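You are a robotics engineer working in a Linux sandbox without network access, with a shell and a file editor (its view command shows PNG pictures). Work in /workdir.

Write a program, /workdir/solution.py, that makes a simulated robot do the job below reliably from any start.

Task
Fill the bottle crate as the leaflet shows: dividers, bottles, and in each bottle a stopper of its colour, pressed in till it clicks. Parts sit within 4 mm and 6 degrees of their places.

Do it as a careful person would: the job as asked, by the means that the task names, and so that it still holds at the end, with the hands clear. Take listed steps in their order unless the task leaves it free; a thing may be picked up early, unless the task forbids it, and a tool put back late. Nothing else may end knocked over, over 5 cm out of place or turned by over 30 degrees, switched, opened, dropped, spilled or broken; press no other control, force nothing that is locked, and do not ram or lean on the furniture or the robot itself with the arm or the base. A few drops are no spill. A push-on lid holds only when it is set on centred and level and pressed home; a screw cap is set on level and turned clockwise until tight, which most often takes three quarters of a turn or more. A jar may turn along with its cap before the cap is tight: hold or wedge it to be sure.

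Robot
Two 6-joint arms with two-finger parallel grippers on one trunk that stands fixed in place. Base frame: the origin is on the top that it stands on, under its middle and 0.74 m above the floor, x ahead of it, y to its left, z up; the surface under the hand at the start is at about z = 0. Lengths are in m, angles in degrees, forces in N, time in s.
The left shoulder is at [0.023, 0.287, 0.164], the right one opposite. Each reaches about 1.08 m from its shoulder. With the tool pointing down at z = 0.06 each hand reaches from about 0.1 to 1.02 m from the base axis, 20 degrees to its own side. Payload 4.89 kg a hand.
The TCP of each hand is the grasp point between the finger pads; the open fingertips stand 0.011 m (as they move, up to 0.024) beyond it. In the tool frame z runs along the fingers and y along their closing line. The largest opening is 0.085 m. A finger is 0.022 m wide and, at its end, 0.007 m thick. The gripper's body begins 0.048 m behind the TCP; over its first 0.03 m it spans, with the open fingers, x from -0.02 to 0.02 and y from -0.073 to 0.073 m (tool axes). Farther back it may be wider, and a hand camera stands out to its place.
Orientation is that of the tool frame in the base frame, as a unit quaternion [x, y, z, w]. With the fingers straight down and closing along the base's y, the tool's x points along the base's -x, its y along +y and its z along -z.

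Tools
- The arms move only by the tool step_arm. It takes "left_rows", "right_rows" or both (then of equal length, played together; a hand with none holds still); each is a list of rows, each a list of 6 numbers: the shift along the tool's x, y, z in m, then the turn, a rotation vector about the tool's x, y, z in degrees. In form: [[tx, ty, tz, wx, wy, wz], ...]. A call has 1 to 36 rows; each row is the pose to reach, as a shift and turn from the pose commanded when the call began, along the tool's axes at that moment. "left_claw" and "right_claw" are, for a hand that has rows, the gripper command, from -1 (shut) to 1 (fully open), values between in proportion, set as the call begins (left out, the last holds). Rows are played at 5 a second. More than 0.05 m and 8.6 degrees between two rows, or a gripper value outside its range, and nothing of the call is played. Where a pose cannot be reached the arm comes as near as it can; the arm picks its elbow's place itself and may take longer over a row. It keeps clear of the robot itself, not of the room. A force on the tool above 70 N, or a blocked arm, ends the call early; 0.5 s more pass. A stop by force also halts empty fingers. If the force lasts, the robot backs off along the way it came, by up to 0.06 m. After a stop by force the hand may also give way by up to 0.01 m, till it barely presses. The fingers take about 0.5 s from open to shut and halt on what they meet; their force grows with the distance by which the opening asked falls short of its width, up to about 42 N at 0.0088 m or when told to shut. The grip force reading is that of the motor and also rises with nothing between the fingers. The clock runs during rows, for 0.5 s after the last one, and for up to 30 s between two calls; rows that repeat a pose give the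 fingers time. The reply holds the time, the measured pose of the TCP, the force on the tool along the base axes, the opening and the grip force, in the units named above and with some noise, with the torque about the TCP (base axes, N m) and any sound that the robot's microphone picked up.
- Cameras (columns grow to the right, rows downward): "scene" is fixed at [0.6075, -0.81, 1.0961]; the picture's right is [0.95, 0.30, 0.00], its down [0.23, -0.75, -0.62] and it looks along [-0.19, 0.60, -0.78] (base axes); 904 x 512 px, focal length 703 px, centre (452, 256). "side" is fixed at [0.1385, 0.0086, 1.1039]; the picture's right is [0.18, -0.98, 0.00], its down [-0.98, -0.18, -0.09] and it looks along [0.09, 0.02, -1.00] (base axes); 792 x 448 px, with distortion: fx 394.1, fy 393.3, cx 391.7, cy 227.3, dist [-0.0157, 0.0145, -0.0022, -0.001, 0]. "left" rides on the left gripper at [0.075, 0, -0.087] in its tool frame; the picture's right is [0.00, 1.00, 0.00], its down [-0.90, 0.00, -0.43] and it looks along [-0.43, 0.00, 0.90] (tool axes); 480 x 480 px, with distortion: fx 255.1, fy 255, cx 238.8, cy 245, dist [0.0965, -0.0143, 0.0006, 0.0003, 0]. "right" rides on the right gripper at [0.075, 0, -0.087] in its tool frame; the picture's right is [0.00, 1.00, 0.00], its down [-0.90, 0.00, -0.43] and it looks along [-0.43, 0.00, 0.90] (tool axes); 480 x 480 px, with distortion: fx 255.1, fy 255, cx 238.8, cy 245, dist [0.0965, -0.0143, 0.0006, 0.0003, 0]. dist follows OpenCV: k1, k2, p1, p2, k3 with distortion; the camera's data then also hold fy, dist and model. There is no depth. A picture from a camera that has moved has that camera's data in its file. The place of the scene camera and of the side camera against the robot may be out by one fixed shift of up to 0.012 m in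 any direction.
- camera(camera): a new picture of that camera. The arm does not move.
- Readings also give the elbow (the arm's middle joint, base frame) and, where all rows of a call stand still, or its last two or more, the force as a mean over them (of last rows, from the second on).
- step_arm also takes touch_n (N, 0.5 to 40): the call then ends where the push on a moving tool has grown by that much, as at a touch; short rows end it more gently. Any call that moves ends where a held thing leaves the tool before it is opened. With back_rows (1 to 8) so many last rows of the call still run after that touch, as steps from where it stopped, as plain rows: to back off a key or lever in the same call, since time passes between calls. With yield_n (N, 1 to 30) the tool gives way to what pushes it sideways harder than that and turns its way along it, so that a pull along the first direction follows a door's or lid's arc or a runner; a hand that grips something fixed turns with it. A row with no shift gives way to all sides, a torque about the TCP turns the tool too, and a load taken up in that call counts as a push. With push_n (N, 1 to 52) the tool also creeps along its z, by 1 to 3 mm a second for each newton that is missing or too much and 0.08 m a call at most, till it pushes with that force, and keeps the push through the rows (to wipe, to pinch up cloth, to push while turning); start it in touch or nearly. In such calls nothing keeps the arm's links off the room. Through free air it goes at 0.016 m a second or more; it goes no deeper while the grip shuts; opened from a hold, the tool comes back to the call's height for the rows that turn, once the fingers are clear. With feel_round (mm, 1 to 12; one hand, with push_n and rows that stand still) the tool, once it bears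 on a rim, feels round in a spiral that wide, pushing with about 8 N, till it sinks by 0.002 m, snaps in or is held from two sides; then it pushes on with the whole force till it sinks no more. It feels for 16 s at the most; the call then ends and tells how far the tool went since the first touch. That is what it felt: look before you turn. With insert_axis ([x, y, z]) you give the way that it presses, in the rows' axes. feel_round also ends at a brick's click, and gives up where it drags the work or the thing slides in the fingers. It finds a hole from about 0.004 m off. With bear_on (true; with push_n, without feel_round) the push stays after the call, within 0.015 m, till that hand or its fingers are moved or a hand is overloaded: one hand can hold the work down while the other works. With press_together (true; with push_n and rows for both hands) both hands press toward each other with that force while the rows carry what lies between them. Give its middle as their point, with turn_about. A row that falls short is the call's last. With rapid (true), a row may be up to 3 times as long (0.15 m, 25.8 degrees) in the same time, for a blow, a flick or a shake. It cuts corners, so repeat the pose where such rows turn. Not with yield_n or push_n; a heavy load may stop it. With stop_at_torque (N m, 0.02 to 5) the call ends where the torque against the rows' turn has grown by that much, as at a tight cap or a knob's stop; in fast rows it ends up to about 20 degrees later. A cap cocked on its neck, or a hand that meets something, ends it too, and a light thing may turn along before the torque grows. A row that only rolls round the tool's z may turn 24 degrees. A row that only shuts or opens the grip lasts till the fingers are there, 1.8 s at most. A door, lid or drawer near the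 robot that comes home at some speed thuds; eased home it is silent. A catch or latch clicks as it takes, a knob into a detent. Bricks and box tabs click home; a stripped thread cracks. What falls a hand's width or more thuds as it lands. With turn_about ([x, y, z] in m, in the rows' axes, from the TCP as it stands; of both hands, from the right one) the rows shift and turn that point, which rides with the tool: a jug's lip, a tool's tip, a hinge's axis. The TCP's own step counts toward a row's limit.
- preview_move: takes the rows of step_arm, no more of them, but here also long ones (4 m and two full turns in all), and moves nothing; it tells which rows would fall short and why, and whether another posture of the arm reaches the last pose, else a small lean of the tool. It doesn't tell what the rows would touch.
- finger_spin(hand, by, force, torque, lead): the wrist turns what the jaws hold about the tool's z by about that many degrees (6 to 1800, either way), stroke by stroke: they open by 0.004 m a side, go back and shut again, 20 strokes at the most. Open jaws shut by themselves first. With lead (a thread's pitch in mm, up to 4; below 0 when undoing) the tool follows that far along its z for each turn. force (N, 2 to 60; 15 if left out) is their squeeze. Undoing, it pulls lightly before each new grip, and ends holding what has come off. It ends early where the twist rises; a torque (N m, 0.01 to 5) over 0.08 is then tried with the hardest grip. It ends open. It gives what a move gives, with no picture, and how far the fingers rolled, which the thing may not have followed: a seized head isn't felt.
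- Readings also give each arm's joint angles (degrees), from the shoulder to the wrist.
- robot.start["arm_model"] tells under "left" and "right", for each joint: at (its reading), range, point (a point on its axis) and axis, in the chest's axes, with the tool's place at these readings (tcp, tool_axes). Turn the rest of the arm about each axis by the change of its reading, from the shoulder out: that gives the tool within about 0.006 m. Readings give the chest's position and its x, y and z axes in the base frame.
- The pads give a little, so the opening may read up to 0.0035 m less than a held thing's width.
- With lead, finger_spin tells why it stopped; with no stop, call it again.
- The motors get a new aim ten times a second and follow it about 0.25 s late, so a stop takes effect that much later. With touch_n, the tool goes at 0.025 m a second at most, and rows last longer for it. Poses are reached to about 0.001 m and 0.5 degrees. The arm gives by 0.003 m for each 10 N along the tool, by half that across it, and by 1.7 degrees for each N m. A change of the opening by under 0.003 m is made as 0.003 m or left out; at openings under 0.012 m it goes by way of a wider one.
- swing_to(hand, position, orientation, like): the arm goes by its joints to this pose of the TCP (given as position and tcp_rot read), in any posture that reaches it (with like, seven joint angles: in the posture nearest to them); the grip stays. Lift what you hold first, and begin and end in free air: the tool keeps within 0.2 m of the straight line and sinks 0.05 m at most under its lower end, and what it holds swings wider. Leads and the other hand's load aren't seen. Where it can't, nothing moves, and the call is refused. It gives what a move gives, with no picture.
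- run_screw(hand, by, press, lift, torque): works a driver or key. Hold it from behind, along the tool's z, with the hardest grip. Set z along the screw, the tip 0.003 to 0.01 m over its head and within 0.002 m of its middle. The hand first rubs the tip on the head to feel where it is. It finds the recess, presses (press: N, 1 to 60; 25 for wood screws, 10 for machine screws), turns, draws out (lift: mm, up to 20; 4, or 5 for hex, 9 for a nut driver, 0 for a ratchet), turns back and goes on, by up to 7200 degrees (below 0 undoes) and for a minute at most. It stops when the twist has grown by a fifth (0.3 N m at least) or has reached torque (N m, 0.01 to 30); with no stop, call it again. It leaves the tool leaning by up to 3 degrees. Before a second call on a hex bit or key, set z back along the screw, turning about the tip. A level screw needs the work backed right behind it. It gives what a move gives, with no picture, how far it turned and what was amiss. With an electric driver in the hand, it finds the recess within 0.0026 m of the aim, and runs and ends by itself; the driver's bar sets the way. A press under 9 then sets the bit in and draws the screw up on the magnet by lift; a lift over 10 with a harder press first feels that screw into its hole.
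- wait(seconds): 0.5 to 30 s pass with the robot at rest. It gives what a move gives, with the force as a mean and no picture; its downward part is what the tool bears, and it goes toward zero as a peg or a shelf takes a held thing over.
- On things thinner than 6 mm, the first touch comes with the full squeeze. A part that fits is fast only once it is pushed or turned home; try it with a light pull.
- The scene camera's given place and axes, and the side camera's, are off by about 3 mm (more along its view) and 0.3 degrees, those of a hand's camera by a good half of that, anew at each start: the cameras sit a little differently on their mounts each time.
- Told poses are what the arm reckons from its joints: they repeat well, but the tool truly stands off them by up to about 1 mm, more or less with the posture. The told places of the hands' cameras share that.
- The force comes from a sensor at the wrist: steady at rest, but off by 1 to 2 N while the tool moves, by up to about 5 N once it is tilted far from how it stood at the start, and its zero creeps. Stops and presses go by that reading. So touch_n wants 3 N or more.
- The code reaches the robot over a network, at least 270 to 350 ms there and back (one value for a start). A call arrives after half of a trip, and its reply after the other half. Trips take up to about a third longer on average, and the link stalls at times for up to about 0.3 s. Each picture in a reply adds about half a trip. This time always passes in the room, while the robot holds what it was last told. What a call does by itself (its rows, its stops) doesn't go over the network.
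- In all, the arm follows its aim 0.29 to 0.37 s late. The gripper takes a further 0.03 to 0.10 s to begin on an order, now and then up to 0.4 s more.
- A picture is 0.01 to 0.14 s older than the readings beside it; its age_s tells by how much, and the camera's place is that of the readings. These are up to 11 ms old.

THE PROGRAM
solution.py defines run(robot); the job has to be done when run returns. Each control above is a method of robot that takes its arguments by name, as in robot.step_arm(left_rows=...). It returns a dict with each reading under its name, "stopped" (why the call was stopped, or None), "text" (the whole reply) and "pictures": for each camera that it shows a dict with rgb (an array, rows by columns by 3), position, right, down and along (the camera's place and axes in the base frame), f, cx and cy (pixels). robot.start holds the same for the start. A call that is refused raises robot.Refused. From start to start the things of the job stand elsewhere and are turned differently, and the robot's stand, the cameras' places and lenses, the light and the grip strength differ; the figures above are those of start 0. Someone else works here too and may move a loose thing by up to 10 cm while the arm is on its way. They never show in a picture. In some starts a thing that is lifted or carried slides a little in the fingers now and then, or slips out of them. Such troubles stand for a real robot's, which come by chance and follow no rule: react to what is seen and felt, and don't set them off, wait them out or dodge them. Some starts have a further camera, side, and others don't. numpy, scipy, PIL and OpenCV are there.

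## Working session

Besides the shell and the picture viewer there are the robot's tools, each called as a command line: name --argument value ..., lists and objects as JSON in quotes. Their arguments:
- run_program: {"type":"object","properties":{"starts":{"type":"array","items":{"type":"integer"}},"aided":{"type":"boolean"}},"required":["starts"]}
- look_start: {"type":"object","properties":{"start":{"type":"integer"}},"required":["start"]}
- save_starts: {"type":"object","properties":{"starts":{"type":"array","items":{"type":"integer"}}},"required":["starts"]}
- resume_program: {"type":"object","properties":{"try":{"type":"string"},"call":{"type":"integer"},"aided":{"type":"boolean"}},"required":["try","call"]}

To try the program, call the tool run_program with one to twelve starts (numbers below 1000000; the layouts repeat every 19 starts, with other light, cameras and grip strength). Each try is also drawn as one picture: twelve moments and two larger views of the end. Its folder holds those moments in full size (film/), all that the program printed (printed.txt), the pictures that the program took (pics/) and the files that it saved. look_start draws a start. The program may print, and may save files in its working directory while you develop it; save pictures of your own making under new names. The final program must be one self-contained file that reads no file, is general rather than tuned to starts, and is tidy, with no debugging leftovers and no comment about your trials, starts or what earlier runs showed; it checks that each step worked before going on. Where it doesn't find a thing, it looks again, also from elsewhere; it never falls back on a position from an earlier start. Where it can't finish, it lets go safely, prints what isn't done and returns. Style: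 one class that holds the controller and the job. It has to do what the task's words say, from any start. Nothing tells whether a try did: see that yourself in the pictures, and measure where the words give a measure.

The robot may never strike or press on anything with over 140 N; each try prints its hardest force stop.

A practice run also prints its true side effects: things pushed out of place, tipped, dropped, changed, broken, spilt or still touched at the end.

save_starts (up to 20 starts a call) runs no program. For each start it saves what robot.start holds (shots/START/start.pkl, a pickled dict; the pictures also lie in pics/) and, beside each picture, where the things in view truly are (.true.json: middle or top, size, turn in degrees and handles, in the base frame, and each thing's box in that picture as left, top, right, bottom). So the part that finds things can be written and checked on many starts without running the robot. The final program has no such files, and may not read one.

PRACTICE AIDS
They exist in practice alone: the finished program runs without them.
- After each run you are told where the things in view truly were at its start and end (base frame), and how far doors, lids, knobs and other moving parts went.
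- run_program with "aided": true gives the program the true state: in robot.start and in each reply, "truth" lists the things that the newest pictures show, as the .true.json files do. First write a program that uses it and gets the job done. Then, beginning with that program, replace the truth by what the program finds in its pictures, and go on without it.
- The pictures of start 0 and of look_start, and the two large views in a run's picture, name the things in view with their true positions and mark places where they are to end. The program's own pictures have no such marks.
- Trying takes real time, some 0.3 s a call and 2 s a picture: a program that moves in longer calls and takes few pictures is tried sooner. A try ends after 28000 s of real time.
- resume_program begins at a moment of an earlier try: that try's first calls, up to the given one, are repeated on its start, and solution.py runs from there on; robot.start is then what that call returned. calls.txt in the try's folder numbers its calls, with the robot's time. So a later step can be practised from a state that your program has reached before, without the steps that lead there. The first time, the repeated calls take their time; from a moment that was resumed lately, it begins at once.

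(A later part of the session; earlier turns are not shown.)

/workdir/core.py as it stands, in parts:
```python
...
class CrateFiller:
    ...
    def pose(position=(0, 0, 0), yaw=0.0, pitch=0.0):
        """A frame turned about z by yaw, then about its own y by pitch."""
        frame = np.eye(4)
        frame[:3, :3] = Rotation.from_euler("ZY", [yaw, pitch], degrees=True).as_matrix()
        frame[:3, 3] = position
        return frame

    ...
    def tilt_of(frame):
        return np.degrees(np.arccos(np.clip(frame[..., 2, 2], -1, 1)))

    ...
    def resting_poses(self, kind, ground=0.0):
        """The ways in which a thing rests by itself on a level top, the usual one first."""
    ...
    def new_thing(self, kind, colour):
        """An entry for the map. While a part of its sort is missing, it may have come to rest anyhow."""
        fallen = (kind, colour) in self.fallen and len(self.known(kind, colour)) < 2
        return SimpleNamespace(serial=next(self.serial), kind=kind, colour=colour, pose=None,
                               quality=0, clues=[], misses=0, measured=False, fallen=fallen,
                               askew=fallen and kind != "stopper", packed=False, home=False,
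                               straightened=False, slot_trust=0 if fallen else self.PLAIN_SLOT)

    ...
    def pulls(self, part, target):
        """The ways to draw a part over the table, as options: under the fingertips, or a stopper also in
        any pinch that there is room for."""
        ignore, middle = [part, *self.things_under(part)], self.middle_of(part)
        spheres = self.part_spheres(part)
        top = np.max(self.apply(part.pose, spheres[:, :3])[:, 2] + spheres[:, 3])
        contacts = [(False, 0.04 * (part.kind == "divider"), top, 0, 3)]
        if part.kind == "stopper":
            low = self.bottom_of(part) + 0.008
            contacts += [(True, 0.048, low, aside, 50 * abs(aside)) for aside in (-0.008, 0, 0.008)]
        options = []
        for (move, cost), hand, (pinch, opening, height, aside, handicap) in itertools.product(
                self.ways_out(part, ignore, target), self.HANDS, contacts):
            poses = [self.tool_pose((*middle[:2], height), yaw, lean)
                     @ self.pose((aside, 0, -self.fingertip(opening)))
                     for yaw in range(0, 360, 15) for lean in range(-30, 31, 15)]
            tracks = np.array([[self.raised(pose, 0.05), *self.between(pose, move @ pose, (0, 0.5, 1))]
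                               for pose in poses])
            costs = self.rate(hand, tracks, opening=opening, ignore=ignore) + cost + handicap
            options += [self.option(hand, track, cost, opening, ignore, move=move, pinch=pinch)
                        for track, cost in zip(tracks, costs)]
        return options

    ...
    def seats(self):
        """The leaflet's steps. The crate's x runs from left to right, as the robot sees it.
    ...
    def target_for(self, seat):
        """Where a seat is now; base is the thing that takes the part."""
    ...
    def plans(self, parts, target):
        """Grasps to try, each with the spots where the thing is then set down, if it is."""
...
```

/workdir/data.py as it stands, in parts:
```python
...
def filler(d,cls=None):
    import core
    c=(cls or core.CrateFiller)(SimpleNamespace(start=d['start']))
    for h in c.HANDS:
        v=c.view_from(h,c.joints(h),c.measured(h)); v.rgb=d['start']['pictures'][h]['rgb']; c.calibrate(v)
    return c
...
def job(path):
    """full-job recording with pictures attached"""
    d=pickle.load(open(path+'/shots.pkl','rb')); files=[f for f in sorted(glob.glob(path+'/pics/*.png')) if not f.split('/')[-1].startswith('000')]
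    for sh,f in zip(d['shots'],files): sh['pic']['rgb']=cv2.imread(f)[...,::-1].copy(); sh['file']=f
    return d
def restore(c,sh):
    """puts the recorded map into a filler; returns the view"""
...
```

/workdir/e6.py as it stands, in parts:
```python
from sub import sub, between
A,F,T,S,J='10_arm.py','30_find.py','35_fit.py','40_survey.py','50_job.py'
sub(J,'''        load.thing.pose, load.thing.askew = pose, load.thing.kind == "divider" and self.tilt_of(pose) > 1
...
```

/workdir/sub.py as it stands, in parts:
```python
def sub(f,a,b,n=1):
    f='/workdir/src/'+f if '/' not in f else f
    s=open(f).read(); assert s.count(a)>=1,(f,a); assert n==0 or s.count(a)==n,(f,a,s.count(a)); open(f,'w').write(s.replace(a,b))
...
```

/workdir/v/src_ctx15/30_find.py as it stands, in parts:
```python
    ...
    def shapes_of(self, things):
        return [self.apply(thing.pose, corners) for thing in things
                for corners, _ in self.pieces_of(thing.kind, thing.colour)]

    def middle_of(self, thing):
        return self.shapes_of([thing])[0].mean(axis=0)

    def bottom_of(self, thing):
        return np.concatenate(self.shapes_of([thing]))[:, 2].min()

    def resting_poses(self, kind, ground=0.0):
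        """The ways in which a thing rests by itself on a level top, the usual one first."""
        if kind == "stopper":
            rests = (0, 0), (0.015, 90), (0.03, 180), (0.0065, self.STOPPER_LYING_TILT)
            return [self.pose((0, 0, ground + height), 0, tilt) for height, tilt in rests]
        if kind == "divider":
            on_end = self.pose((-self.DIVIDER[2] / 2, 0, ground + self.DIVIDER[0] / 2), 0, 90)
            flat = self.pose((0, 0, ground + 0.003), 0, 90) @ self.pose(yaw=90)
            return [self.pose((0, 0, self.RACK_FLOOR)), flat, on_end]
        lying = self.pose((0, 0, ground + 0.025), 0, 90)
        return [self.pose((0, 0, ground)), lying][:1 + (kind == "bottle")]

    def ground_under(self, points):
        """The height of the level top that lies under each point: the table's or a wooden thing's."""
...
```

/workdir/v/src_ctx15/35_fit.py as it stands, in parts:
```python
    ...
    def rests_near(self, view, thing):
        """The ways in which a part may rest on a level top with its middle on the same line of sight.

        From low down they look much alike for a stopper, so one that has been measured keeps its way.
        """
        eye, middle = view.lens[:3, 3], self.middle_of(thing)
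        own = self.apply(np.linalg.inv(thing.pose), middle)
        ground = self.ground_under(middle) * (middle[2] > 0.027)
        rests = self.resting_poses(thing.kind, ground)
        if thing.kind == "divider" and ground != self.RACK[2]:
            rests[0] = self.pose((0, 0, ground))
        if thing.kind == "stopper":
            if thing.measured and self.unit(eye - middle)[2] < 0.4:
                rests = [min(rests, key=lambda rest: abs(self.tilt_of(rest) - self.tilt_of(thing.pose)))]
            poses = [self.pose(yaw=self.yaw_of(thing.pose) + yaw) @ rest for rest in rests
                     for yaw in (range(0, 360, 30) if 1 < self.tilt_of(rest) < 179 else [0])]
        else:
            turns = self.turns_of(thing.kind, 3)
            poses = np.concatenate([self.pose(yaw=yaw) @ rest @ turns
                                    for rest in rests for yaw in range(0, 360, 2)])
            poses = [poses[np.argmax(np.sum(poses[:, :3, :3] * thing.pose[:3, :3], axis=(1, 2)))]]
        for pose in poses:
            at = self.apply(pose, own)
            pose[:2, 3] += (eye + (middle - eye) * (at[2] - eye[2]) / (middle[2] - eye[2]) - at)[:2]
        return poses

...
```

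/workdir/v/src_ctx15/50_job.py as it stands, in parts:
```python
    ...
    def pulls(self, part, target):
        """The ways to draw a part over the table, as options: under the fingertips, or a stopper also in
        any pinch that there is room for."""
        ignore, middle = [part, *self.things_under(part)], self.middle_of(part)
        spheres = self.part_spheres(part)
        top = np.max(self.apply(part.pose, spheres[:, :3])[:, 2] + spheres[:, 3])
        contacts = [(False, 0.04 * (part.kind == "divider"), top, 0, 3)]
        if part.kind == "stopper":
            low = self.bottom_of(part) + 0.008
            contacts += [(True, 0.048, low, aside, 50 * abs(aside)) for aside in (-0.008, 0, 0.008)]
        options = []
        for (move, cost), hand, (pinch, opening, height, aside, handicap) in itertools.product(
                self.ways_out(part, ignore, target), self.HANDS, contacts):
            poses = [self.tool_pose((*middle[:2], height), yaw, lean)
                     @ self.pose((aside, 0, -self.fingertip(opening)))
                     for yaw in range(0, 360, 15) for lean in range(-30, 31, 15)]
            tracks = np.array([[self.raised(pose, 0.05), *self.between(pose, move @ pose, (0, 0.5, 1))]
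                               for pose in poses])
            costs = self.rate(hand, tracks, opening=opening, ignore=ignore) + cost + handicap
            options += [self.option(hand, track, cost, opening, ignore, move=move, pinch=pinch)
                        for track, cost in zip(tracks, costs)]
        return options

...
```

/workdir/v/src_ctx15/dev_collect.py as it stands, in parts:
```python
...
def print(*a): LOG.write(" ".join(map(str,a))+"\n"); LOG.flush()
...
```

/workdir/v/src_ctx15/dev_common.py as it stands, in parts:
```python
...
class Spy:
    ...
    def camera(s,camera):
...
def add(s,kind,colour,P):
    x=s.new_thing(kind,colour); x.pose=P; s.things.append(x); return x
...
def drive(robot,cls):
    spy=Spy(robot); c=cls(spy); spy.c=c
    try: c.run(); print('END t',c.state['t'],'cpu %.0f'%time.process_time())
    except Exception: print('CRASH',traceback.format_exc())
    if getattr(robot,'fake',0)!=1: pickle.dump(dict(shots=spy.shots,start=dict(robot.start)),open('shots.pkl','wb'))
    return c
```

View /workdir/v/a.png

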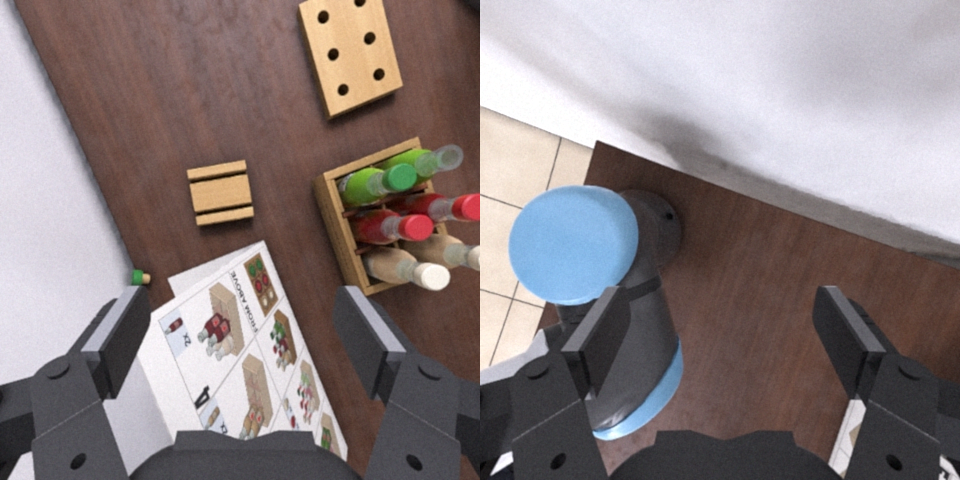

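```bash
cd /workdir && cat > t_far2.py <<'E'
from data import *
import time,sys
d=job('runs/064_start72'); c=filler(d)
for sh in d['shots'][:55]:
    if not sh['held']: v=restore(c,sh)
for x in c.things:
    if x.serial in sh['flags']: x.packed=sh['flags'][x.serial][2]
c.things=[x for x in c.things if not(x.kind=='stopper' and not x.packed)]
seat=c.seats()[-1]; target=c.target_for(seat)
s=c.new_thing('stopper','green'); c.things.append(s)
for X,Y,yaw in [(0.768,-0.149,-20),(0.768,-0.2,0),(0.768,-0.3,0),(0.772,-0.3,90),(0.775,-0.45,180),(0.77,-0.6,40),(0.75,-0.15,0)]:
    s.pose=c.pose((X,Y,0),yaw)@c.resting_poses('stopper')[3]; t=time.time()
    g=sum(len(o) for o,_ in c.plans([s],target)); P=[o for o in c.pulls(s,target) if np.isfinite(o.cost)]
    print(X,Y,yaw,'grasps',g,'pulls',len(P),[(o.hand,o.pinch,round(180-c.tilt_of(o.track[1])),round(o.cost,1)) for o in sorted(P,key=lambda o:o.cost)[:2]],'%.1fs'%(time.time()-t))
E
export OMP_NUM_THREADS=1; python3 t_far2.py; sed -i 's/for lean in range(-30, 31, 15)\]/for lean in range(-45, 61, 15)]/' core.py; python3 t_far2.py; grep -n "range(-45, 61" core.py
```

```text
0.768 -0.149 -20 grasps 0 pulls 0 [] 15.8s
0.768 -0.2 0 grasps 0 pulls 0 [] 8.8s
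0.768 -0.3 0 grasps 0 pulls 0 [] 13.4s
0.772 -0.3 90 grasps 0 pulls 34 [('right', True, 30, np.float64(1.0)), ('right', True, 30, np.float64(1.4))] 24.7s
0.775 -0.45 180 grasps 14 pulls 148 [('right', True, 30, np.float64(0.4)), ('right', True, 30, np.float64(0.4))] 31.5s
0.77 -0.6 40 grasps 0 pulls 0 [] 21.1s
0.75 -0.15 0 grasps 0 pulls 0 [] 10.7s
0.768 -0.149 -20 grasps 0 pulls 0 [] 13.8s
0.768 -0.2 0 grasps 0 pulls 0 [] 8.5s
0.768 -0.3 0 grasps 0 pulls 0 [] 12.2s
0.772 -0.3 90 grasps 0 pulls 81 [('right', True, 30, np.float64(1.0)), ('right', True, 30, np.float64(1.4))] 21.6s
0.775 -0.45 180 grasps 14 pulls 411 [('right', True, 30, np.float64(0.4)), ('right', True, 30, np.float64(0.4))] 29.6s
0.77 -0.6 40 grasps 0 pulls 0 [] 21.1s
0.75 -0.15 0 grasps 0 pulls 3 [('right', False, 60, np.float64(6.4)), ('right', False, 60, np.float64(7.5))] 11.2s
1785:                     for yaw in range(0, 360, 15) for lean in range(-45, 61, 15)]
```

```bash
cd /workdir && cat src/dev_cock_tail.py; grep -n "bottom_of" src/[0-8]*.py | cut -c1-150; sed -n 262,270p runs/064_start71/calls.txt; grep -n "DROP stopper on rack \[0.597" -A8 runs/064_start72/log.txt | cut -c1-120
```

```text
class Cock(Real):
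    """resumed at 055_start118 call 358: cocks the green stopper again and again"""
    def truth_of(s,tag,hand='left'):
        s.robot.camera(camera=hand)
        T=[t for t in s.robot.truth if 'green' in t['name'] and abs(t['centre'][0]-.34)<.03 or 'crate' in t['name']]
        print('TRUE',tag,[(t['name'].split()[-1],t['centre'],t['tilt']) for t in T])
        return max([t['tilt'] for t in T if 'stopper' in t['name']],default=-1)
    def run(s):
        s.walls=np.array([.73,.59]); s.table_edges=np.array([[-.03,-.73],[.75,.61]]); s.surveyed=True
        C=s.pose((.308,-.06,0),-90); s.add('crate',None,C).quality=1; s.crate_frame=C
        s.add('leaflet',None,s.pose((.619,.125,0),-89))
        for seat in s.seats()[:-1]: x=s.add(seat.kind,seat.colour,C@seat.pose); x.packed=True
        seat=s.seats()[-2]; bottle=s.occupant(seat,'bottle'); rng=np.random.default_rng(SEED); tilt=32
        for i in range(N):
            T=s.target_for(seat)
            if tilt<3:
                head=s.apply(T.pose,(0,0,.0175+s.fingertip(.03)))
                o=s.go_over(x,head,[rng.uniform(0,360)+k*90 for k in range(4)],.046,bottle); h=o.hand
                s.feel(h,o.track[-1],.004,4); s.set_fingers(h,0); s.move(h,s.raised(s.aim[h],.0075))
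                F=s.pose(s.apply(T.pose,(0,0,.0115)),s.yaw_of(s.aim[h])); a=rng.choice([-1,1])*rng.uniform(24,34)
                s.move(h,F@s.pose(pitch=a)@np.linalg.inv(F)@s.aim[h]); s.feel(h,s.raised(s.aim[h],-.003),.001,4)
                s.set_fingers(h,.046); s.move(h,s.backed_off(s.aim[h],.055)); tilt=s.truth_of('cocked %.0f'%a,h)
            if tilt<0: return
            o=s.go_over(x,(*T.pose[:2,3],.1978),[rng.uniform(0,360)+k*90 for k in range(4)],0,s.crate()); h=o.hand
            left=s.feel(h,s.raised(o.track[-1],-.008),.003,4)
            if left>.014:
                for k in range(3):
                    if s.measured(h)[2,3]>.202: s.play(h,[s.aim[h]]*10,push_n=PUSH,yield_n=YIELD)
            s.move(h,s.raised(s.aim[h],.01)); s.move(h,o.track[0]); tilt=s.truth_of('after',h)
            if s.clicks: return
            s.measure(bottle,s.look('left'))
SEED,N,PUSH,YIELD=1,8,12,1.5
CLS=Cock
def run(robot):
    robot.start['pictures']['right']=robot.camera(camera='right')['pictures']['right']
    return drive(robot,CLS)
src/30_find.py:38:    def bottom_of(self, thing):
src/30_find.py:259:        on_top = self.bottom_of(small) > self.shapes_of([large])[0][:, 2].max() - 0.004
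src/50_job.py:110:                and getattr(self, thing.kind.upper())[2] < self.bottom_of(part) + 0.005]
src/50_job.py:116:        grasp = self.raised(grasp, max(self.bottom_of(part) + 0.0015 - lowest, 0))
src/50_job.py:149:        lift = max(self.ground_under(self.middle_of(part)) - self.bottom_of(part), 0) + 0.02
src/50_job.py:254:        self.feel(hand, self.raised(self.aim[hand], -0.005 - self.bottom_of(load.thing)), 0.005, 4)
src/50_job.py:293:            low = self.bottom_of(part) + 0.008
src/50_job.py:375:            if part.kind == "stopper" or self.bottom_of(part) + 0.03 > self.middle_of(part)[2]:
262 584.2 s step_arm
263 586.0 s step_arm
264 587.2 s step_arm
265 590.0 s wait
266 591.3 s preview_move
267 596.8 s step_arm
268 597.2 s camera
269 599.0 s preview_move
270 599.9 s preview_move
444:DROP stopper on rack [0.597, -0.259, 0.082]
445-    #357 t801.8 l n1 {'left_claw': -0.11} [0.5947, -0.2518, 0.1188] e [-1.1, -0.4, 0.7, 0.2, 0.1, 0.6] F [-1.2, -0.7
446-    #358 t803.8 l n3 {'left_claw': -1.0} [0.5947, -0.2518, 0.1188] e [-1.1, -0.4, 0.7, 0.2, 0.1, 0.6] F [-1.0, -0.9,
447-Trying again: the stopper slipped out of the fingers.
448-    #359 t805.7 l n3 {'left_claw': -0.67} [0.5947, -0.2518, 0.1188] e [-1.1, -0.4, 0.7, 0.2, 0.1, 0.6] F [-1.2, -0.8
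449-    #360 t807.0 l n1 {} [0.5947, -0.2518, 0.1188] e [-1.1, -0.4, 0.7, 0.2, 0.1, 0.6] F [-1.1, -0.7, 0.5] T [0.12, -0
450-    #362 t816.7 l n23 {'left_claw': 1.0} [0.5893, -0.1518, 0.3706] e [2.0, 0.0, 0.1, -0.0, -0.0, 0.4] F [0.0, -1.2, 
451-    #363 picture 54 left
452-    #365 t825.0 l n28 {'left_claw': 1.0} [0.204, 0.4512, 0.3701] e [-0.2, 4.2, -0.2, -0.3, -0.1, 0.3] F [0.3, -0.6, 
```

```bash
cd /workdir && python3 - <<'E'
from sub import *
sub('30_find.py','''    def bottom_of(self, thing):
        return np.concatenate(self.shapes_of([thing]))[:, 2].min()
''','''    def bottom_of(self, thing):
        """The height of a thing's lowest point, or of its head's if it is a stopper in a hole."""
        lows = [shape[:, 2].min() for shape in self.shapes_of([thing])]
        on_head = thing.kind == "stopper" and abs(lows[0] - self.ground_under(self.middle_of(thing))) < 0.001
        return lows[0] if on_head else min(lows)
''')
sub('30_find.py','''        """The ways in which a thing rests by itself on a level top, the usual one first."""
        if kind == "stopper":
            rests = (0, 0), (0.015, 90), (0.03, 180), (0.0065, self.STOPPER_LYING_TILT)
''','''        """The ways in which a thing rests by itself on a level top, the usual one first.

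        On the block, a stopper may also sit in one of the holes.
        """
        if kind == "stopper":
            rests = [(0, 0), (0.015, 90), (0.03, 180), (0.0065, self.STOPPER_LYING_TILT)]
            rests += [(-0.014, 0)] * bool(ground == self.BLOCK[2])
''')
sub('35_fit.py','''key=lambda rest: abs(self.tilt_of(rest) - self.tilt_of(thing.pose)))]''','''key=lambda rest: np.abs(rest - thing.pose)[2, 2:].sum())]''')
sub('50_job.py','''            contacts += [(True, 0.048, low, aside, 50 * abs(aside)) for aside in (-0.008, 0, 0.008)]
''','''            contacts += [(True, 0.048, low, aside, 50 * abs(aside)) for aside in np.arange(-2, 3) * 0.008]
''')
E
./mk real; export OMP_NUM_THREADS=1; python3 t_far2.py;  python3 t_graze.py runs/064_start71 | cut -c1-200 | sed 's/np.float64//g' | sed -n 5,12p
```

```text
0.768 -0.149 -20 grasps 0 pulls 0 [] 13.5s
0.768 -0.2 0 grasps 0 pulls 0 [] 8.0s
0.768 -0.3 0 grasps 0 pulls 3 [('right', True, 30, np.float64(2.8)), ('right', True, 30, np.float64(3.4))] 11.7s
0.772 -0.3 90 grasps 0 pulls 42 [('right', True, 30, np.float64(1.0)), ('right', True, 30, np.float64(1.4))] 21.6s
0.775 -0.45 180 grasps 14 pulls 240 [('right', True, 30, np.float64(0.4)), ('right', True, 30, np.float64(0.4))] 30.1s
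0.77 -0.6 40 grasps 0 pulls 4 [('right', True, 30, np.float64(2.5)), ('right', True, 30, np.float64(2.6))] 21.7s
0.75 -0.15 0 grasps 0 pulls 0 [] 11.6s
064_start71 44 cream el 64 along 0.90 was 0 before 0 after 0 true 0 ok 1 {0: (0.73), 90: (0.43), 180: (0.48), 62: (0.49)} [ 0.1 -0.1 -0. ]  
064_start71 45 cream el 65 along 0.90 was 1 before 0 after 0 true 0 ok 1 {0: (0.88), 90: (0.56), 180: (0.47), 62: (0.53)} [-1.   0.1 -0. ]  
064_start71 46 cream el 65 along 0.90 was 1 before 0 after 0 true 0 ok 1 {0: (0.85), 90: (0.51), 180: (0.37), 62: (0.54)} [-1.4  0.4 -0. ]  
064_start71 47 cream el 65 along 0.90 was 1 before 0 after 0 true 0 ok 1 {0: (0.81), 90: (0.52), 180: (0.39), 62: (0.63)} [-1.7  0.7 -0. ]  
064_start71 48 cream el 65 along 0.90 was 1 before 0 after 0 true 0 ok 1 {0: (0.76), 90: (0.51), 180: (0.41), 62: (0.57)} [ 7.1  0.9 14. ]  
064_start71 49 cream el 65 along 0.91 was 1 before 0 after 0 true 0 ok 1 {0: (0.75), 90: (0.48), 180: (0.51), 62: (0.57)} [ 6.5 -2.6 14. ]  
064_start71 50 cream el 64 along 0.90 was 1 before 0 after 90 true 0 ok 1 {0: (0.38), 90: (0.49), 180: (0.29), 62: (0.46)} [ 1.5  4.9 14. ] WRONG 
064_start71 51 cream el 65 along 0.90 was 1 before 0 after 0 true 0 ok 1 {0: (0.82), 90: (0.5), 180: (0.51), 62: (0.57)} [-0.3 -0.9 -0. ]  
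```

```bash
cd /workdir && export OMP_NUM_THREADS=1; sed -i 's/for lean in range(-30, 31, 15)\]/for lean in range(-45, 61, 15)]/' core.py; python3 t_far2.py; ./mk real
```

```text
0.768 -0.149 -20 grasps 0 pulls 0 [] 14.7s
0.768 -0.2 0 grasps 0 pulls 0 [] 9.5s
0.768 -0.3 0 grasps 0 pulls 3 [('right', True, 30, np.float64(2.8)), ('right', True, 30, np.float64(3.4))] 13.0s
0.772 -0.3 90 grasps 0 pulls 89 [('right', True, 30, np.float64(1.0)), ('right', True, 30, np.float64(1.4))] 22.9s
0.775 -0.45 180 grasps 14 pulls 549 [('right', True, 30, np.float64(0.4)), ('right', True, 30, np.float64(0.4))] 31.3s
0.77 -0.6 40 grasps 0 pulls 4 [('right', True, 30, np.float64(2.5)), ('right', True, 30, np.float64(2.6))] 25.5s
0.75 -0.15 0 grasps 0 pulls 3 [('right', False, 60, np.float64(6.4)), ('right', False, 60, np.float64(7.5))] 13.2s
```

```bash
cd /workdir && cat > mkresume.py <<'E'
"""python3 mkresume.py RUNDIR picture nseats : dev tail that restores the map of that picture"""
import sys,pickle,numpy as np
from data import *
d=job(sys.argv[1]); k=int(sys.argv[2]); c=filler(d)
for sh in d['shots'][:k+1]:
    if not sh['held']: restore(c,sh)
sh=d['shots'][k]
T=[(kind,col,P.round(5).tolist(),sh['flags'][n][2]) for kind,col,P,n in sh['things']]
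open('src/dev_resume_tail.py','w').write(f'''class Resume(Real):
    def seats(s): return super().seats()[{sys.argv[3]}:]
    def run(s):
        s.walls=np.array({c.walls.tolist()}); s.table_edges=np.array({c.table_edges.tolist()}); s.surveyed=True; s.fallen={sh['fallen']!r}
        for kind,col,P,packed in {T!r}:
            x=s.add(kind,col,np.array(P)); x.packed=x.home=packed; x.quality=1; x.fallen=x.askew=False; x.measured=packed or kind=='crate'
            if kind=='crate': s.crate_frame=x.pose
        s.unseen*=0.2
        return super().run()
CLS=Resume
def run(robot):
    for h in ('left','right'): robot.start.setdefault('pictures',{{}})[h]=robot.camera(camera=h)['pictures'][h]
    return drive(robot,CLS)
''')
E
OMP_NUM_THREADS=1 python3 mkresume.py runs/064_start71 43 9 && sed -i 's/super().seats()\[9:\]/super().seats()[9:10]/' src/dev_resume_tail.py && ./mk real resume && echo ok
```

```text
ok
```

resume_program --try "064_start71" --call 267 --aided true

```text
start 71: the program ran to its end; ended at 673 s after 42 calls; force stops 0; side effects: none; picture: runs/065_start71/film.png
truly, at the start (base frame, m): slotted divider middle [0.505, -0.247, 0.044], turned 0.0 degrees; slotted divider middle [0.505, -0.303, 0.044], turned 0.0 degrees; cream liqueur bottle middle [0.217, -0.04, 0.075], turned 138.0 degrees; cream liqueur bottle middle [0.46, 0.14, 0.075], turned -40.0 degrees; red liqueur bottle middle [0.338, 0.164, 0.075], turned 61.0 degrees; red liqueur bottle middle [0.454, 0.253, 0.075], turned 121.0 degrees; green liqueur bottle middle [0.476, -0.016, 0.075], turned 12.0 degrees; green liqueur bottle middle [0.158, 0.139, 0.075], turned -25.0 degrees; cream stopper middle [0.129, -0.304, 0.015], turned 121.0 degrees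; cream stopper middle [0.478, -0.407, 0.015], turned -107.0 degrees; red stopper middle [0.396, -0.211, 0.015], turned -136.0 degrees; red stopper middle [0.403, -0.357, 0.015], turned 160.0 degrees; green stopper middle [0.722, -0.227, 0.015], turned -13.0 degrees; green stopper middle [0.202, -0.223, 0.015], turned 91.0 degrees; leaflet middle [0.644, 0.025, 0.133], turned -91.0 degrees; bottle crate middle [0.36, -0.06, 0.035], turned -90.0 degrees
truly, at the end (base frame, m): slotted divider middle [0.36, -0.091, 0.04], turned 0.0 degrees; slotted divider middle [0.359, -0.029, 0.04], turned 0.0 degrees; cream liqueur bottle middle [0.39, 0.002, 0.083], turned 122.0 degrees; cream liqueur bottle middle [0.33, 0.002, 0.083], turned -37.0 degrees; red liqueur bottle middle [0.39, -0.059, 0.083], turned 6.0 degrees; red liqueur bottle middle [0.329, -0.059, 0.083], turned 93.0 degrees; green liqueur bottle middle [0.39, -0.121, 0.083], turned 8.0 degrees; green liqueur bottle middle [0.328, -0.123, 0.083], turned -57.0 degrees; cream stopper middle [0.39, 0.002, 0.159], turned -161.0 degrees; cream stopper middle [0.33, 0.002, 0.159], turned -110.0 degrees; red stopper middle [0.396, -0.211, 0.015], turned -136.0 degrees; red stopper middle [0.403, -0.357, 0.015], turned 160.0 degrees; green stopper middle [0.722, -0.227, 0.015], turned -13.0 degrees; green stopper middle [0.202, -0.223, 0.015], turned 91.0 degrees; bottle crate middle [0.359, -0.06, 0.035], turned -90.0 degrees; divider rack middle [0.505, -0.275, 0.013], turned 0.0 degrees
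```

```bash
cd /workdir; grep -v "^    #" runs/065_start71/log.txt | cut -c1-150 | head -30; grep -E "touch_n|claw': -1" runs/065_start71/log.txt | cut -c1-170 | head -8
```

```text
STEP stopper cream [-0.062, -0.031] cpu 1
  calibrate right 0.96 [-1.7, -0.4, 0.7, -0.0, -0.0, 0.0]
      new cream stopper#29 [0.345, -0.338]  err [1.9, -3.6, 14.0] tilt 0.0/0 
  pick left stopper [0.345, -0.338] lean 0 cost 0.46
  measure stopper#29 True share 0.78 moved [1.2, -2.4, -14.0] err [-0.1, 0.4, -0.0] tilt 0.0/0
  pick left stopper [0.343, -0.334] lean 0 cost 0.24
  measure stopper#29 True share 0.80 moved [-0.2, -0.3, 0.0] err [-0.2, 0.1, 0.0] tilt 0.0/0
  insert
  measure bottle#12 True share 0.74 moved [-0.8, 1.0, 0.0] err [-0.7, 1.2, -0.0] tilt 0.0/0
  measure_load stopper [0.88, 0.89, 0.43, 0.52] change [-0.3, 0.5, 1.9, -0.1, 0.1, -0.0] err [-0.2, 0.4, 1.8] tilt 0.3/0
  measure stopper#29 True share 0.79 moved [0.0, -0.6, 0.0] err [-0.7, 0.6, -2.0] tilt 0.0/0
  press
RESULT stopper cream [-0.062, -0.031] True
The crate is filled.
END t 672.2 cpu 8
    #14 t622.1 l n8 {'touch_n': 5} [0.3422, -0.3337, 0.0443] e [1.9, -0.3, 0.8, 0.1, 0.2, -0.4] F [-0.5, -0.5, 0.3] T [0.08, -0.07, 0.01] w 0.046 
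    #15 t623.9 l n3 {'left_claw': -1.0} [0.3422, -0.3338, 0.0446] e [1.8, -0.3, 0.5, 0.1, 0.2, -0.4] F [-0.5, 0.1, 0.7] T [0.02, -0.02, 0.01] w 0.0299 
    #21 t639.1 l n17 {'touch_n': 4} [0.3291, 0.0029, 0.1873] e [1.6, 0.7, -0.1, -0.0, 0.4, 0.1] F [-0.5, -0.1, 0.6] T [0.02, -0.06, 0.01] w 0.0299 
    #22 t640.3 l n1 {'touch_n': 5} [0.3293, 0.003, 0.1862] e [1.5, 0.9, 0.0, -0.1, 0.3, 0.1] F [-0.1, -0.5, 0.4] T [0.07, 0.0, 0.0] w 0.0299 
    #23 t642.7 l n11 {'touch_n': 5} [0.3296, 0.0026, 0.1842] e [1.0, 0.9, -8.0, -0.1, 0.3, 0.1] F [-0.1, -0.4, 1.1] T [0.04, -0.01, 0.01] w 0.0299 stopped in row 7 (left)
    #28 t649.4 l n4 {'left_claw': -1.0} [0.3288, 0.0029, 0.2479] e [0.6, -0.2, -0.1, 0.1, 0.1, -0.4] F [-0.3, -0.5, -0.4] T [0.08, -0.02, -0.01] w 0.0 
    #29 t654.1 l n20 {'touch_n': 4} [0.3287, 0.0022, 0.1993] e [0.1, -0.7, -9.5, 0.1, 0.1, -0.4] F [-0.4, -0.7, 1.4] T [0.12, -0.06, 0.0] w 0.0 stopped in row 19 (left) T
```

```bash
cd /workdir && ./mk && awk 'length>110' solution.py | wc -l && grep -n "^class \|^def " solution.py && grep -n -i "truth\|open(\|pickle\|debug\|start[0-9]\|trial" solution.py; cp solution.py v/final_e.py; rm -rf v/src_ctx15b; cp -r src v/src_ctx15b; diff v/final_d.py v/final_e.py
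```

```text
0
15:class CrateFiller:
2098:def run(robot):
814c814,817
<         return np.concatenate(self.shapes_of([thing]))[:, 2].min()
---
>         """The height of a thing's lowest point, or of its head's if it is a stopper in a hole."""
>         lows = [shape[:, 2].min() for shape in self.shapes_of([thing])]
>         on_head = thing.kind == "stopper" and abs(lows[0] - self.ground_under(self.middle_of(thing))) < 0.001
>         return lows[0] if on_head else min(lows)
817c820,823
<         """The ways in which a thing rests by itself on a level top, the usual one first."""
---
>         """The ways in which a thing rests by itself on a level top, the usual one first.
> 
>         On the block, a stopper may also sit in one of the holes.
>         """
819c825,826
<             rests = (0, 0), (0.015, 90), (0.03, 180), (0.0065, self.STOPPER_LYING_TILT)
---
>             rests = [(0, 0), (0.015, 90), (0.03, 180), (0.0065, self.STOPPER_LYING_TILT)]
>             rests += [(-0.014, 0)] * bool(ground == self.BLOCK[2])
1262c1269
<                 rests = [min(rests, key=lambda rest: abs(self.tilt_of(rest) - self.tilt_of(thing.pose)))]
---
>                 rests = [min(rests, key=lambda rest: np.abs(rest - thing.pose)[2, 2:].sum())]
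1779c1786
<             contacts += [(True, 0.048, low, aside, 50 * abs(aside)) for aside in (-0.008, 0, 0.008)]
---
>             contacts += [(True, 0.048, low, aside, 50 * abs(aside)) for aside in np.arange(-2, 3) * 0.008]
```

run_program --starts '[130,131,132,133,134]'

```text
start 130: the program ran to its end; ended at 1027 s after 413 calls; force stops 0; side effects: none; picture: runs/066_start130/film.png
truly, at the start (base frame, m): slotted divider middle [0.468, -0.188, 0.044], turned -15.0 degrees; slotted divider middle [0.454, -0.242, 0.044], turned -15.0 degrees; cream liqueur bottle middle [0.229, 0.034, 0.075], turned 104.0 degrees; cream liqueur bottle middle [0.436, 0.27, 0.075], turned 7.0 degrees; red liqueur bottle middle [0.411, 0.376, 0.075], turned 179.0 degrees; red liqueur bottle middle [0.495, 0.112, 0.075], turned -127.0 degrees; green liqueur bottle middle [0.523, 0.374, 0.075], turned -53.0 degrees; green liqueur bottle middle [0.127, 0.08, 0.075], turned 167.0 degrees; cream stopper middle [0.324, -0.161, 0.015], turned 78.0 degrees; cream stopper middle [0.44, -0.44, 0.015], turned 26.0 degrees; red stopper middle [0.198, -0.064, 0.015], turned 101.0 degrees; red stopper middle [0.119, -0.251, 0.015], turned -15.0 degrees; green stopper middle [0.412, -0.334, 0.015], turned -99.0 degrees; green stopper middle [0.589, -0.178, 0.015], turned -178.0 degrees; leaflet middle [0.658, 0.095, 0.133], turned -91.0 degrees; divider rack middle [0.461, -0.215, 0.013], turned -15.0 degrees
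truly, at the end (base frame, m): slotted divider middle [0.365, 0.02, 0.04], turned 0.0 degrees; slotted divider middle [0.365, -0.041, 0.04], turned 0.0 degrees; cream liqueur bottle middle [0.398, 0.053, 0.083], turned 123.0 degrees; cream liqueur bottle middle [0.337, 0.051, 0.083], turned -27.0 degrees; red liqueur bottle middle [0.337, -0.01, 0.083], turned 127.0 degrees; red liqueur bottle middle [0.396, -0.01, 0.083], turned -92.0 degrees; green liqueur bottle middle [0.398, -0.073, 0.083], turned -115.0 degrees; green liqueur bottle middle [0.336, -0.072, 0.083], turned 132.0 degrees; cream stopper middle [0.337, 0.051, 0.159], turned 37.0 degrees; cream stopper middle [0.398, 0.053, 0.159], turned 100.0 degrees; red stopper middle [0.396, -0.01, 0.159], turned 102.0 degrees; red stopper middle [0.337, -0.01, 0.159], turned 43.0 degrees; green stopper middle [0.336, -0.072, 0.159], turned -146.0 degrees; green stopper middle [0.398, -0.073, 0.159], turned -169.0 degrees; bottle crate middle [0.365, -0.01, 0.035], turned -90.0 degrees; divider rack middle [0.461, -0.215, 0.013], turned -14.0 degrees
Trying again: the stopper does not show where it should be.
Trying again: the fingers met something on their way to the stopper.
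Trying again: the stopper does not show where it should be.
Trying again: the stopper does not show where it should be.
Trying again: the fingers did not close on the stopper.
Trying again: the stopper does not show where it should be.
The crate is filled.

start 131: the program ran to its end; ended at 698 s after 341 calls; force stops 0; side effects: none; picture: runs/066_start131/film.png
truly, at the start (base frame, m): slotted divider middle [0.48, -0.128, 0.044], turned 3.0 degrees; slotted divider middle [0.483, -0.184, 0.044], turned 3.0 degrees; cream liqueur bottle middle [0.185, 0.179, 0.075], turned 88.0 degrees; cream liqueur bottle middle [0.424, 0.271, 0.075], turned 89.0 degrees; red liqueur bottle middle [0.381, 0.434, 0.075], turned -75.0 degrees; red liqueur bottle middle [0.472, 0.372, 0.075], turned -94.0 degrees; green liqueur bottle middle [0.433, 0.546, 0.075], turned 149.0 degrees; green liqueur bottle middle [0.214, 0.314, 0.075], turned -179.0 degrees; cream stopper middle [0.298, -0.317, 0.015], turned 176.0 degrees; cream stopper middle [0.469, 0.016, 0.015], turned 131.0 degrees; red stopper middle [0.19, -0.14, 0.015], turned -63.0 degrees; red stopper middle [0.089, -0.243, 0.015], turned -1.0 degrees; green stopper middle [0.217, -0.061, 0.015], turned -4.0 degrees; green stopper middle [0.15, -0.245, 0.015], turned 101.0 degrees; leaflet middle [0.648, 0.177, 0.133], turned -96.0 degrees; divider rack middle [0.481, -0.156, 0.013], turned 3.0 degrees
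truly, at the end (base frame, m): slotted divider middle [0.359, 0.121, 0.04], turned 0.0 degrees; slotted divider middle [0.359, 0.059, 0.04], turned 0.0 degrees; cream liqueur bottle middle [0.39, 0.153, 0.083], turned 72.0 degrees; cream liqueur bottle middle [0.329, 0.152, 0.083], turned 87.0 degrees; red liqueur bottle middle [0.327, 0.087, 0.083], turned -139.0 degrees; red liqueur bottle middle [0.388, 0.089, 0.083], turned -140.0 degrees; green liqueur bottle middle [0.326, 0.026, 0.083], turned 75.0 degrees; green liqueur bottle middle [0.391, 0.028, 0.083], turned 120.0 degrees; cream stopper middle [0.39, 0.153, 0.159], turned 159.0 degrees; cream stopper middle [0.329, 0.152, 0.159], turned 125.0 degrees; red stopper middle [0.388, 0.089, 0.159], turned 11.0 degrees; red stopper middle [0.327, 0.087, 0.159], turned 40.0 degrees; green stopper middle [0.391, 0.028, 0.159], turned 44.0 degrees; green stopper middle [0.326, 0.026, 0.159], turned 124.0 degrees; bottle crate middle [0.359, 0.09, 0.035], turned -90.0 degrees; stopper block middle [0.314, -0.185, 0.01], turned -90.0 degrees
The crate is filled.

start 132: the program ran to its end; ended at 822 s after 377 calls; force stops 0; side effects: none; picture: runs/066_start132/film.png
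truly, at the start (base frame, m): slotted divider middle [0.522, -0.279, 0.044], turned -8.0 degrees; slotted divider middle [0.513, -0.334, 0.044], turned -8.0 degrees; cream liqueur bottle middle [0.505, -0.045, 0.075], turned -49.0 degrees; cream liqueur bottle middle [0.345, 0.142, 0.075], turned 18.0 degrees; red liqueur bottle middle [0.435, 0.309, 0.075], turned -28.0 degrees; red liqueur bottle middle [0.459, 0.057, 0.075], turned 159.0 degrees; green liqueur bottle middle [0.482, -0.164, 0.075], turned -163.0 degrees; green liqueur bottle middle [0.222, 0.07, 0.075], turned -19.0 degrees; cream stopper middle [0.656, -0.304, 0.015], turned -143.0 degrees; red stopper middle [0.387, -0.526, 0.015], turned 69.0 degrees; red stopper middle [0.185, -0.244, 0.015], turned 121.0 degrees; green stopper middle [0.44, -0.449, 0.015], turned -69.0 degrees; green stopper middle [0.106, -0.27, 0.015], turned 137.0 degrees; leaflet middle [0.667, 0.028, 0.133], turned -90.0 degrees; stopper block middle [0.314, -0.385, 0.01], turned -90.0 degrees; divider rack middle [0.517, -0.307, 0.013], turned -8.0 degrees
truly, at the end (base frame, m): slotted divider middle [0.359, -0.08, 0.04], turned 0.0 degrees; slotted divider middle [0.359, -0.142, 0.04], turned 0.0 degrees; cream liqueur bottle middle [0.389, -0.049, 0.083], turned -48.0 degrees; cream liqueur bottle middle [0.328, -0.049, 0.083], turned 10.0 degrees; red liqueur bottle middle [0.327, -0.112, 0.083], turned -48.0 degrees; red liqueur bottle middle [0.391, -0.111, 0.083], turned 170.0 degrees; green liqueur bottle middle [0.389, -0.173, 0.083], turned -144.0 degrees; green liqueur bottle middle [0.328, -0.175, 0.083], turned -52.0 degrees; cream stopper middle [0.328, -0.049, 0.159], turned -119.0 degrees;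 cream stopper middle [0.389, -0.049, 0.159], turned 82.0 degrees; red stopper middle [0.391, -0.111, 0.159], turned 126.0 degrees; red stopper middle [0.327, -0.112, 0.159], turned -167.0 degrees; green stopper middle [0.389, -0.173, 0.159], turned -36.0 degrees; green stopper middle [0.328, -0.175, 0.159], turned 140.0 degrees
Trying again: the stopper does not show where it should be.
Trying again: the stopper slipped out of the fingers.
The crate is filled.

start 133: the program ran to its end; ended at 688 s after 330 calls; force stops 0; side effects: none; picture: runs/066_start133/film.png
truly, at the start (base frame, m): slotted divider middle [0.569, -0.204, 0.044], turned -28.0 degrees; slotted divider middle [0.543, -0.254, 0.044], turned -28.0 degrees; cream liqueur bottle middle [0.354, 0.149, 0.075], turned -31.0 degrees; cream liqueur bottle middle [0.482, 0.242, 0.075], turned -45.0 degrees; red liqueur bottle middle [0.185, 0.103, 0.075], turned 0.0 degrees; red liqueur bottle middle [0.518, -0.087, 0.075], turned 8.0 degrees; green liqueur bottle middle [0.096, 0.117, 0.075], turned 156.0 degrees; green liqueur bottle middle [0.196, 0.394, 0.075], turned 75.0 degrees; cream stopper middle [0.161, -0.057, 0.015], turned 79.0 degrees; cream stopper middle [0.157, -0.165, 0.015], turned -65.0 degrees; red stopper middle [0.362, -0.148, 0.015], turned -15.0 degrees; red stopper middle [0.28, -0.414, 0.013], turned 177.0 degrees; green stopper middle [0.434, -0.353, 0.015], turned -148.0 degrees; green stopper middle [0.136, -0.108, 0.015], turned -95.0 degrees; leaflet middle [0.674, 0.11, 0.133], turned -90.0 degrees; divider rack middle [0.556, -0.229, 0.013], turned -28.0 degrees
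truly, at the end (base frame, m): slotted divider middle [0.358, -0.042, 0.04], turned 0.0 degrees; slotted divider middle [0.358, 0.021, 0.04], turned 0.0 degrees; cream liqueur bottle middle [0.39, 0.052, 0.083], turned -44.0 degrees; cream liqueur bottle middle [0.328, 0.052, 0.083], turned -73.0 degrees; red liqueur bottle middle [0.391, -0.011, 0.083], turned 33.0 degrees; red liqueur bottle middle [0.328, -0.008, 0.083], turned 7.0 degrees; green liqueur bottle middle [0.39, -0.072, 0.083], turned 118.0 degrees; green liqueur bottle middle [0.327, -0.072, 0.083], turned 40.0 degrees; cream stopper middle [0.39, 0.052, 0.159], turned 31.0 degrees; cream stopper middle [0.328, 0.052, 0.159], turned -64.0 degrees; red stopper middle [0.391, -0.011, 0.159], turned 22.0 degrees; red stopper middle [0.328, -0.008, 0.159], turned -150.0 degrees; green stopper middle [0.39, -0.072, 0.159], turned -136.0 degrees; green stopper middle [0.327, -0.072, 0.159], turned -140.0 degrees; bottle crate middle [0.358, -0.01, 0.035], turned -90.0 degrees
The crate is filled.

start 134: the program ran to its end; ended at 808 s after 369 calls; force stops 0; side effects: none; picture: runs/066_start134/film.png
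truly, at the start (base frame, m): slotted divider middle [0.523, -0.112, 0.044], turned -5.0 degrees; slotted divider middle [0.519, -0.168, 0.044], turned -5.0 degrees; cream liqueur bottle middle [0.208, -0.076, 0.075], turned -72.0 degrees; cream liqueur bottle middle [0.235, 0.33, 0.075], turned 3.0 degrees; red liqueur bottle middle [0.419, 0.319, 0.075], turned 69.0 degrees; red liqueur bottle middle [0.178, 0.382, 0.075], turned 176.0 degrees; green liqueur bottle middle [0.324, 0.29, 0.075], turned -178.0 degrees; green liqueur bottle middle [0.217, 0.147, 0.075], turned 85.0 degrees; cream stopper middle [0.385, -0.059, 0.015], turned -160.0 degrees; cream stopper middle [0.52, -0.259, 0.015], turned -161.0 degrees; red stopper middle [0.213, 0.021, 0.015], turned 131.0 degrees; red stopper middle [0.609, -0.033, 0.015], turned -74.0 degrees; green stopper middle [0.099, -0.113, 0.015], turned -15.0 degrees; green stopper middle [0.486, 0.109, 0.015], turned 135.0 degrees; leaflet middle [0.636, 0.218, 0.133], turned -85.0 degrees; divider rack middle [0.521, -0.14, 0.013], turned -5.0 degrees
truly, at the end (base frame, m): slotted divider middle [0.36, 0.121, 0.04], turned -180.0 degrees; slotted divider middle [0.359, 0.06, 0.04], turned 0.0 degrees; cream liqueur bottle middle [0.388, 0.152, 0.083], turned -42.0 degrees; cream liqueur bottle middle [0.329, 0.153, 0.083], turned -12.0 degrees; red liqueur bottle middle [0.39, 0.091, 0.083], turned 52.0 degrees; red liqueur bottle middle [0.33, 0.091, 0.083], turned 152.0 degrees; green liqueur bottle middle [0.329, 0.028, 0.083], turned 172.0 degrees; green liqueur bottle middle [0.39, 0.029, 0.083], turned 54.0 degrees; cream stopper middle [0.329, 0.153, 0.159], turned -89.0 degrees; cream stopper middle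 [0.388, 0.152, 0.159], turned -112.0 degrees; red stopper middle [0.39, 0.091, 0.159], turned 115.0 degrees; red stopper middle [0.33, 0.091, 0.159], turned -62.0 degrees; green stopper middle [0.329, 0.028, 0.159], turned 41.0 degrees; green stopper middle [0.39, 0.029, 0.159], turned 118.0 degrees; bottle crate middle [0.36, 0.091, 0.035], turned -90.0 degrees; stopper block middle [0.314, -0.185, 0.01], turned -90.0 degrees
Trying again: the stopper does not show where it should be.
The crate is filled.
```

View /workdir/runs/066_start130/film.png

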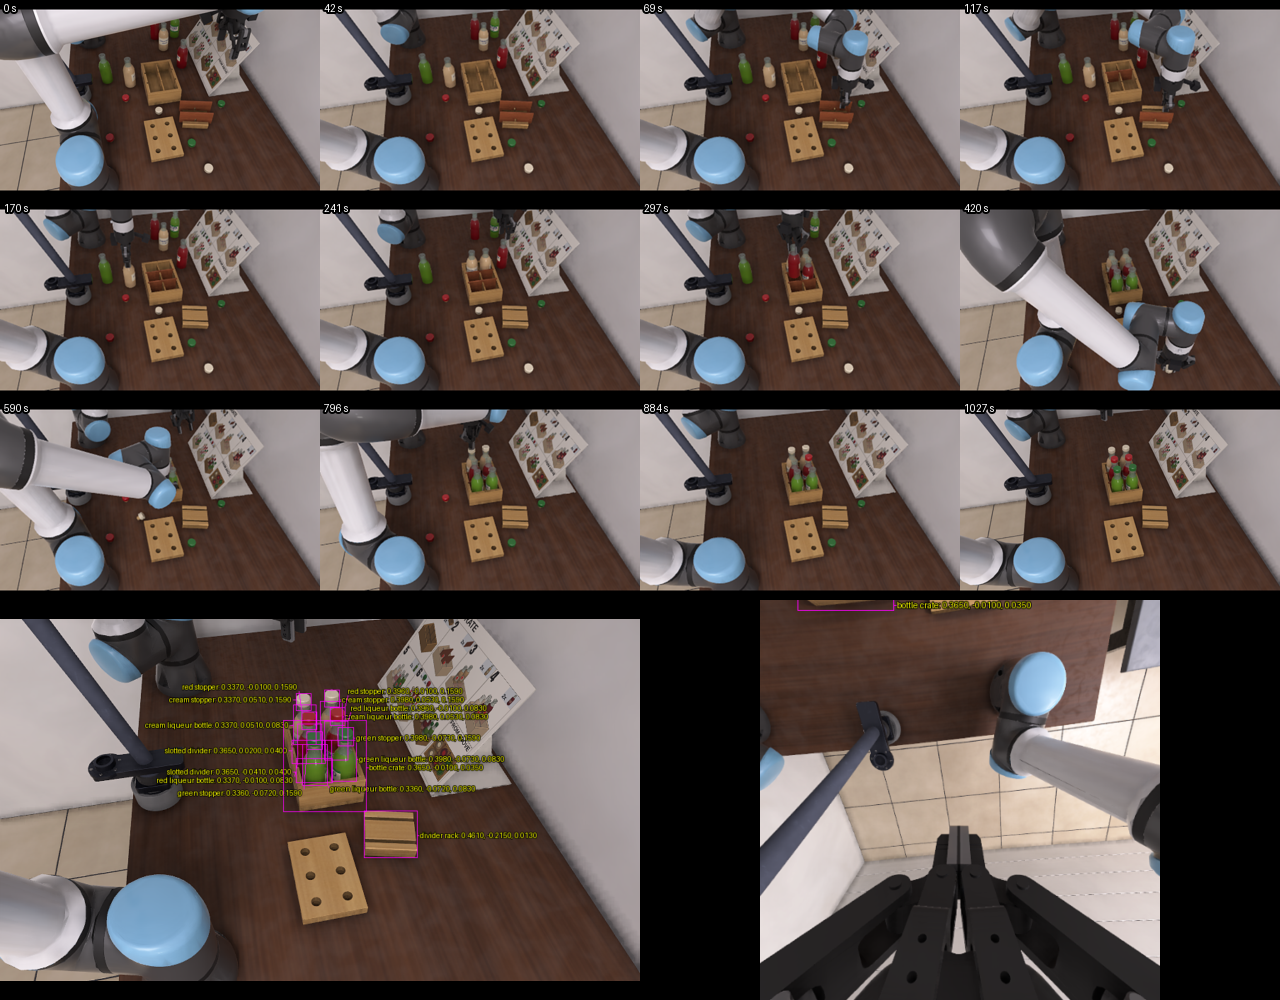

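```bash
cd /workdir && ./mk real && echo built
```

```text
built
```

run_program --starts '[130]' --aided true

```text
start 130: the program ran to its end; ended at 768 s after 348 calls; force stops 0; side effects: none; picture: runs/067_start130/film.png
truly, at the start (base frame, m): slotted divider middle [0.468, -0.188, 0.044], turned -15.0 degrees; slotted divider middle [0.454, -0.242, 0.044], turned -15.0 degrees; cream liqueur bottle middle [0.229, 0.034, 0.075], turned 104.0 degrees; cream liqueur bottle middle [0.436, 0.27, 0.075], turned 7.0 degrees; red liqueur bottle middle [0.411, 0.376, 0.075], turned 179.0 degrees; red liqueur bottle middle [0.495, 0.112, 0.075], turned -127.0 degrees; green liqueur bottle middle [0.523, 0.374, 0.075], turned -53.0 degrees; green liqueur bottle middle [0.127, 0.08, 0.075], turned 167.0 degrees; cream stopper middle [0.324, -0.161, 0.015], turned 78.0 degrees; cream stopper middle [0.44, -0.44, 0.015], turned 26.0 degrees; red stopper middle [0.198, -0.064, 0.015], turned 101.0 degrees; red stopper middle [0.119, -0.251, 0.015], turned -15.0 degrees; green stopper middle [0.412, -0.334, 0.015], turned -99.0 degrees; green stopper middle [0.589, -0.178, 0.015], turned -178.0 degrees; leaflet middle [0.658, 0.095, 0.133], turned -91.0 degrees; divider rack middle [0.461, -0.215, 0.013], turned -15.0 degrees
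truly, at the end (base frame, m): slotted divider middle [0.365, 0.02, 0.04], turned 0.0 degrees; slotted divider middle [0.365, -0.042, 0.04], turned 0.0 degrees; cream liqueur bottle middle [0.398, 0.052, 0.083], turned 117.0 degrees; cream liqueur bottle middle [0.335, 0.051, 0.083], turned -22.0 degrees; red liqueur bottle middle [0.334, -0.011, 0.083], turned 143.0 degrees; red liqueur bottle middle [0.397, -0.01, 0.083], turned -114.0 degrees; green liqueur bottle middle [0.397, -0.073, 0.083], turned -111.0 degrees; green liqueur bottle middle [0.336, -0.073, 0.083], turned 142.0 degrees; cream stopper middle [0.335, 0.051, 0.159], turned 115.0 degrees; cream stopper middle [0.398, 0.052, 0.159], turned 79.0 degrees; red stopper middle [0.334, -0.011, 0.159], turned 50.0 degrees; red stopper middle [0.397, -0.01, 0.159], turned 44.0 degrees; green stopper middle [0.336, -0.073, 0.159], turned -76.0 degrees; green stopper middle [0.397, -0.073, 0.159], turned 178.0 degrees; bottle crate middle [0.365, -0.011, 0.035], turned -90.0 degrees; divider rack middle [0.461, -0.215, 0.013], turned -15.0 degrees
```

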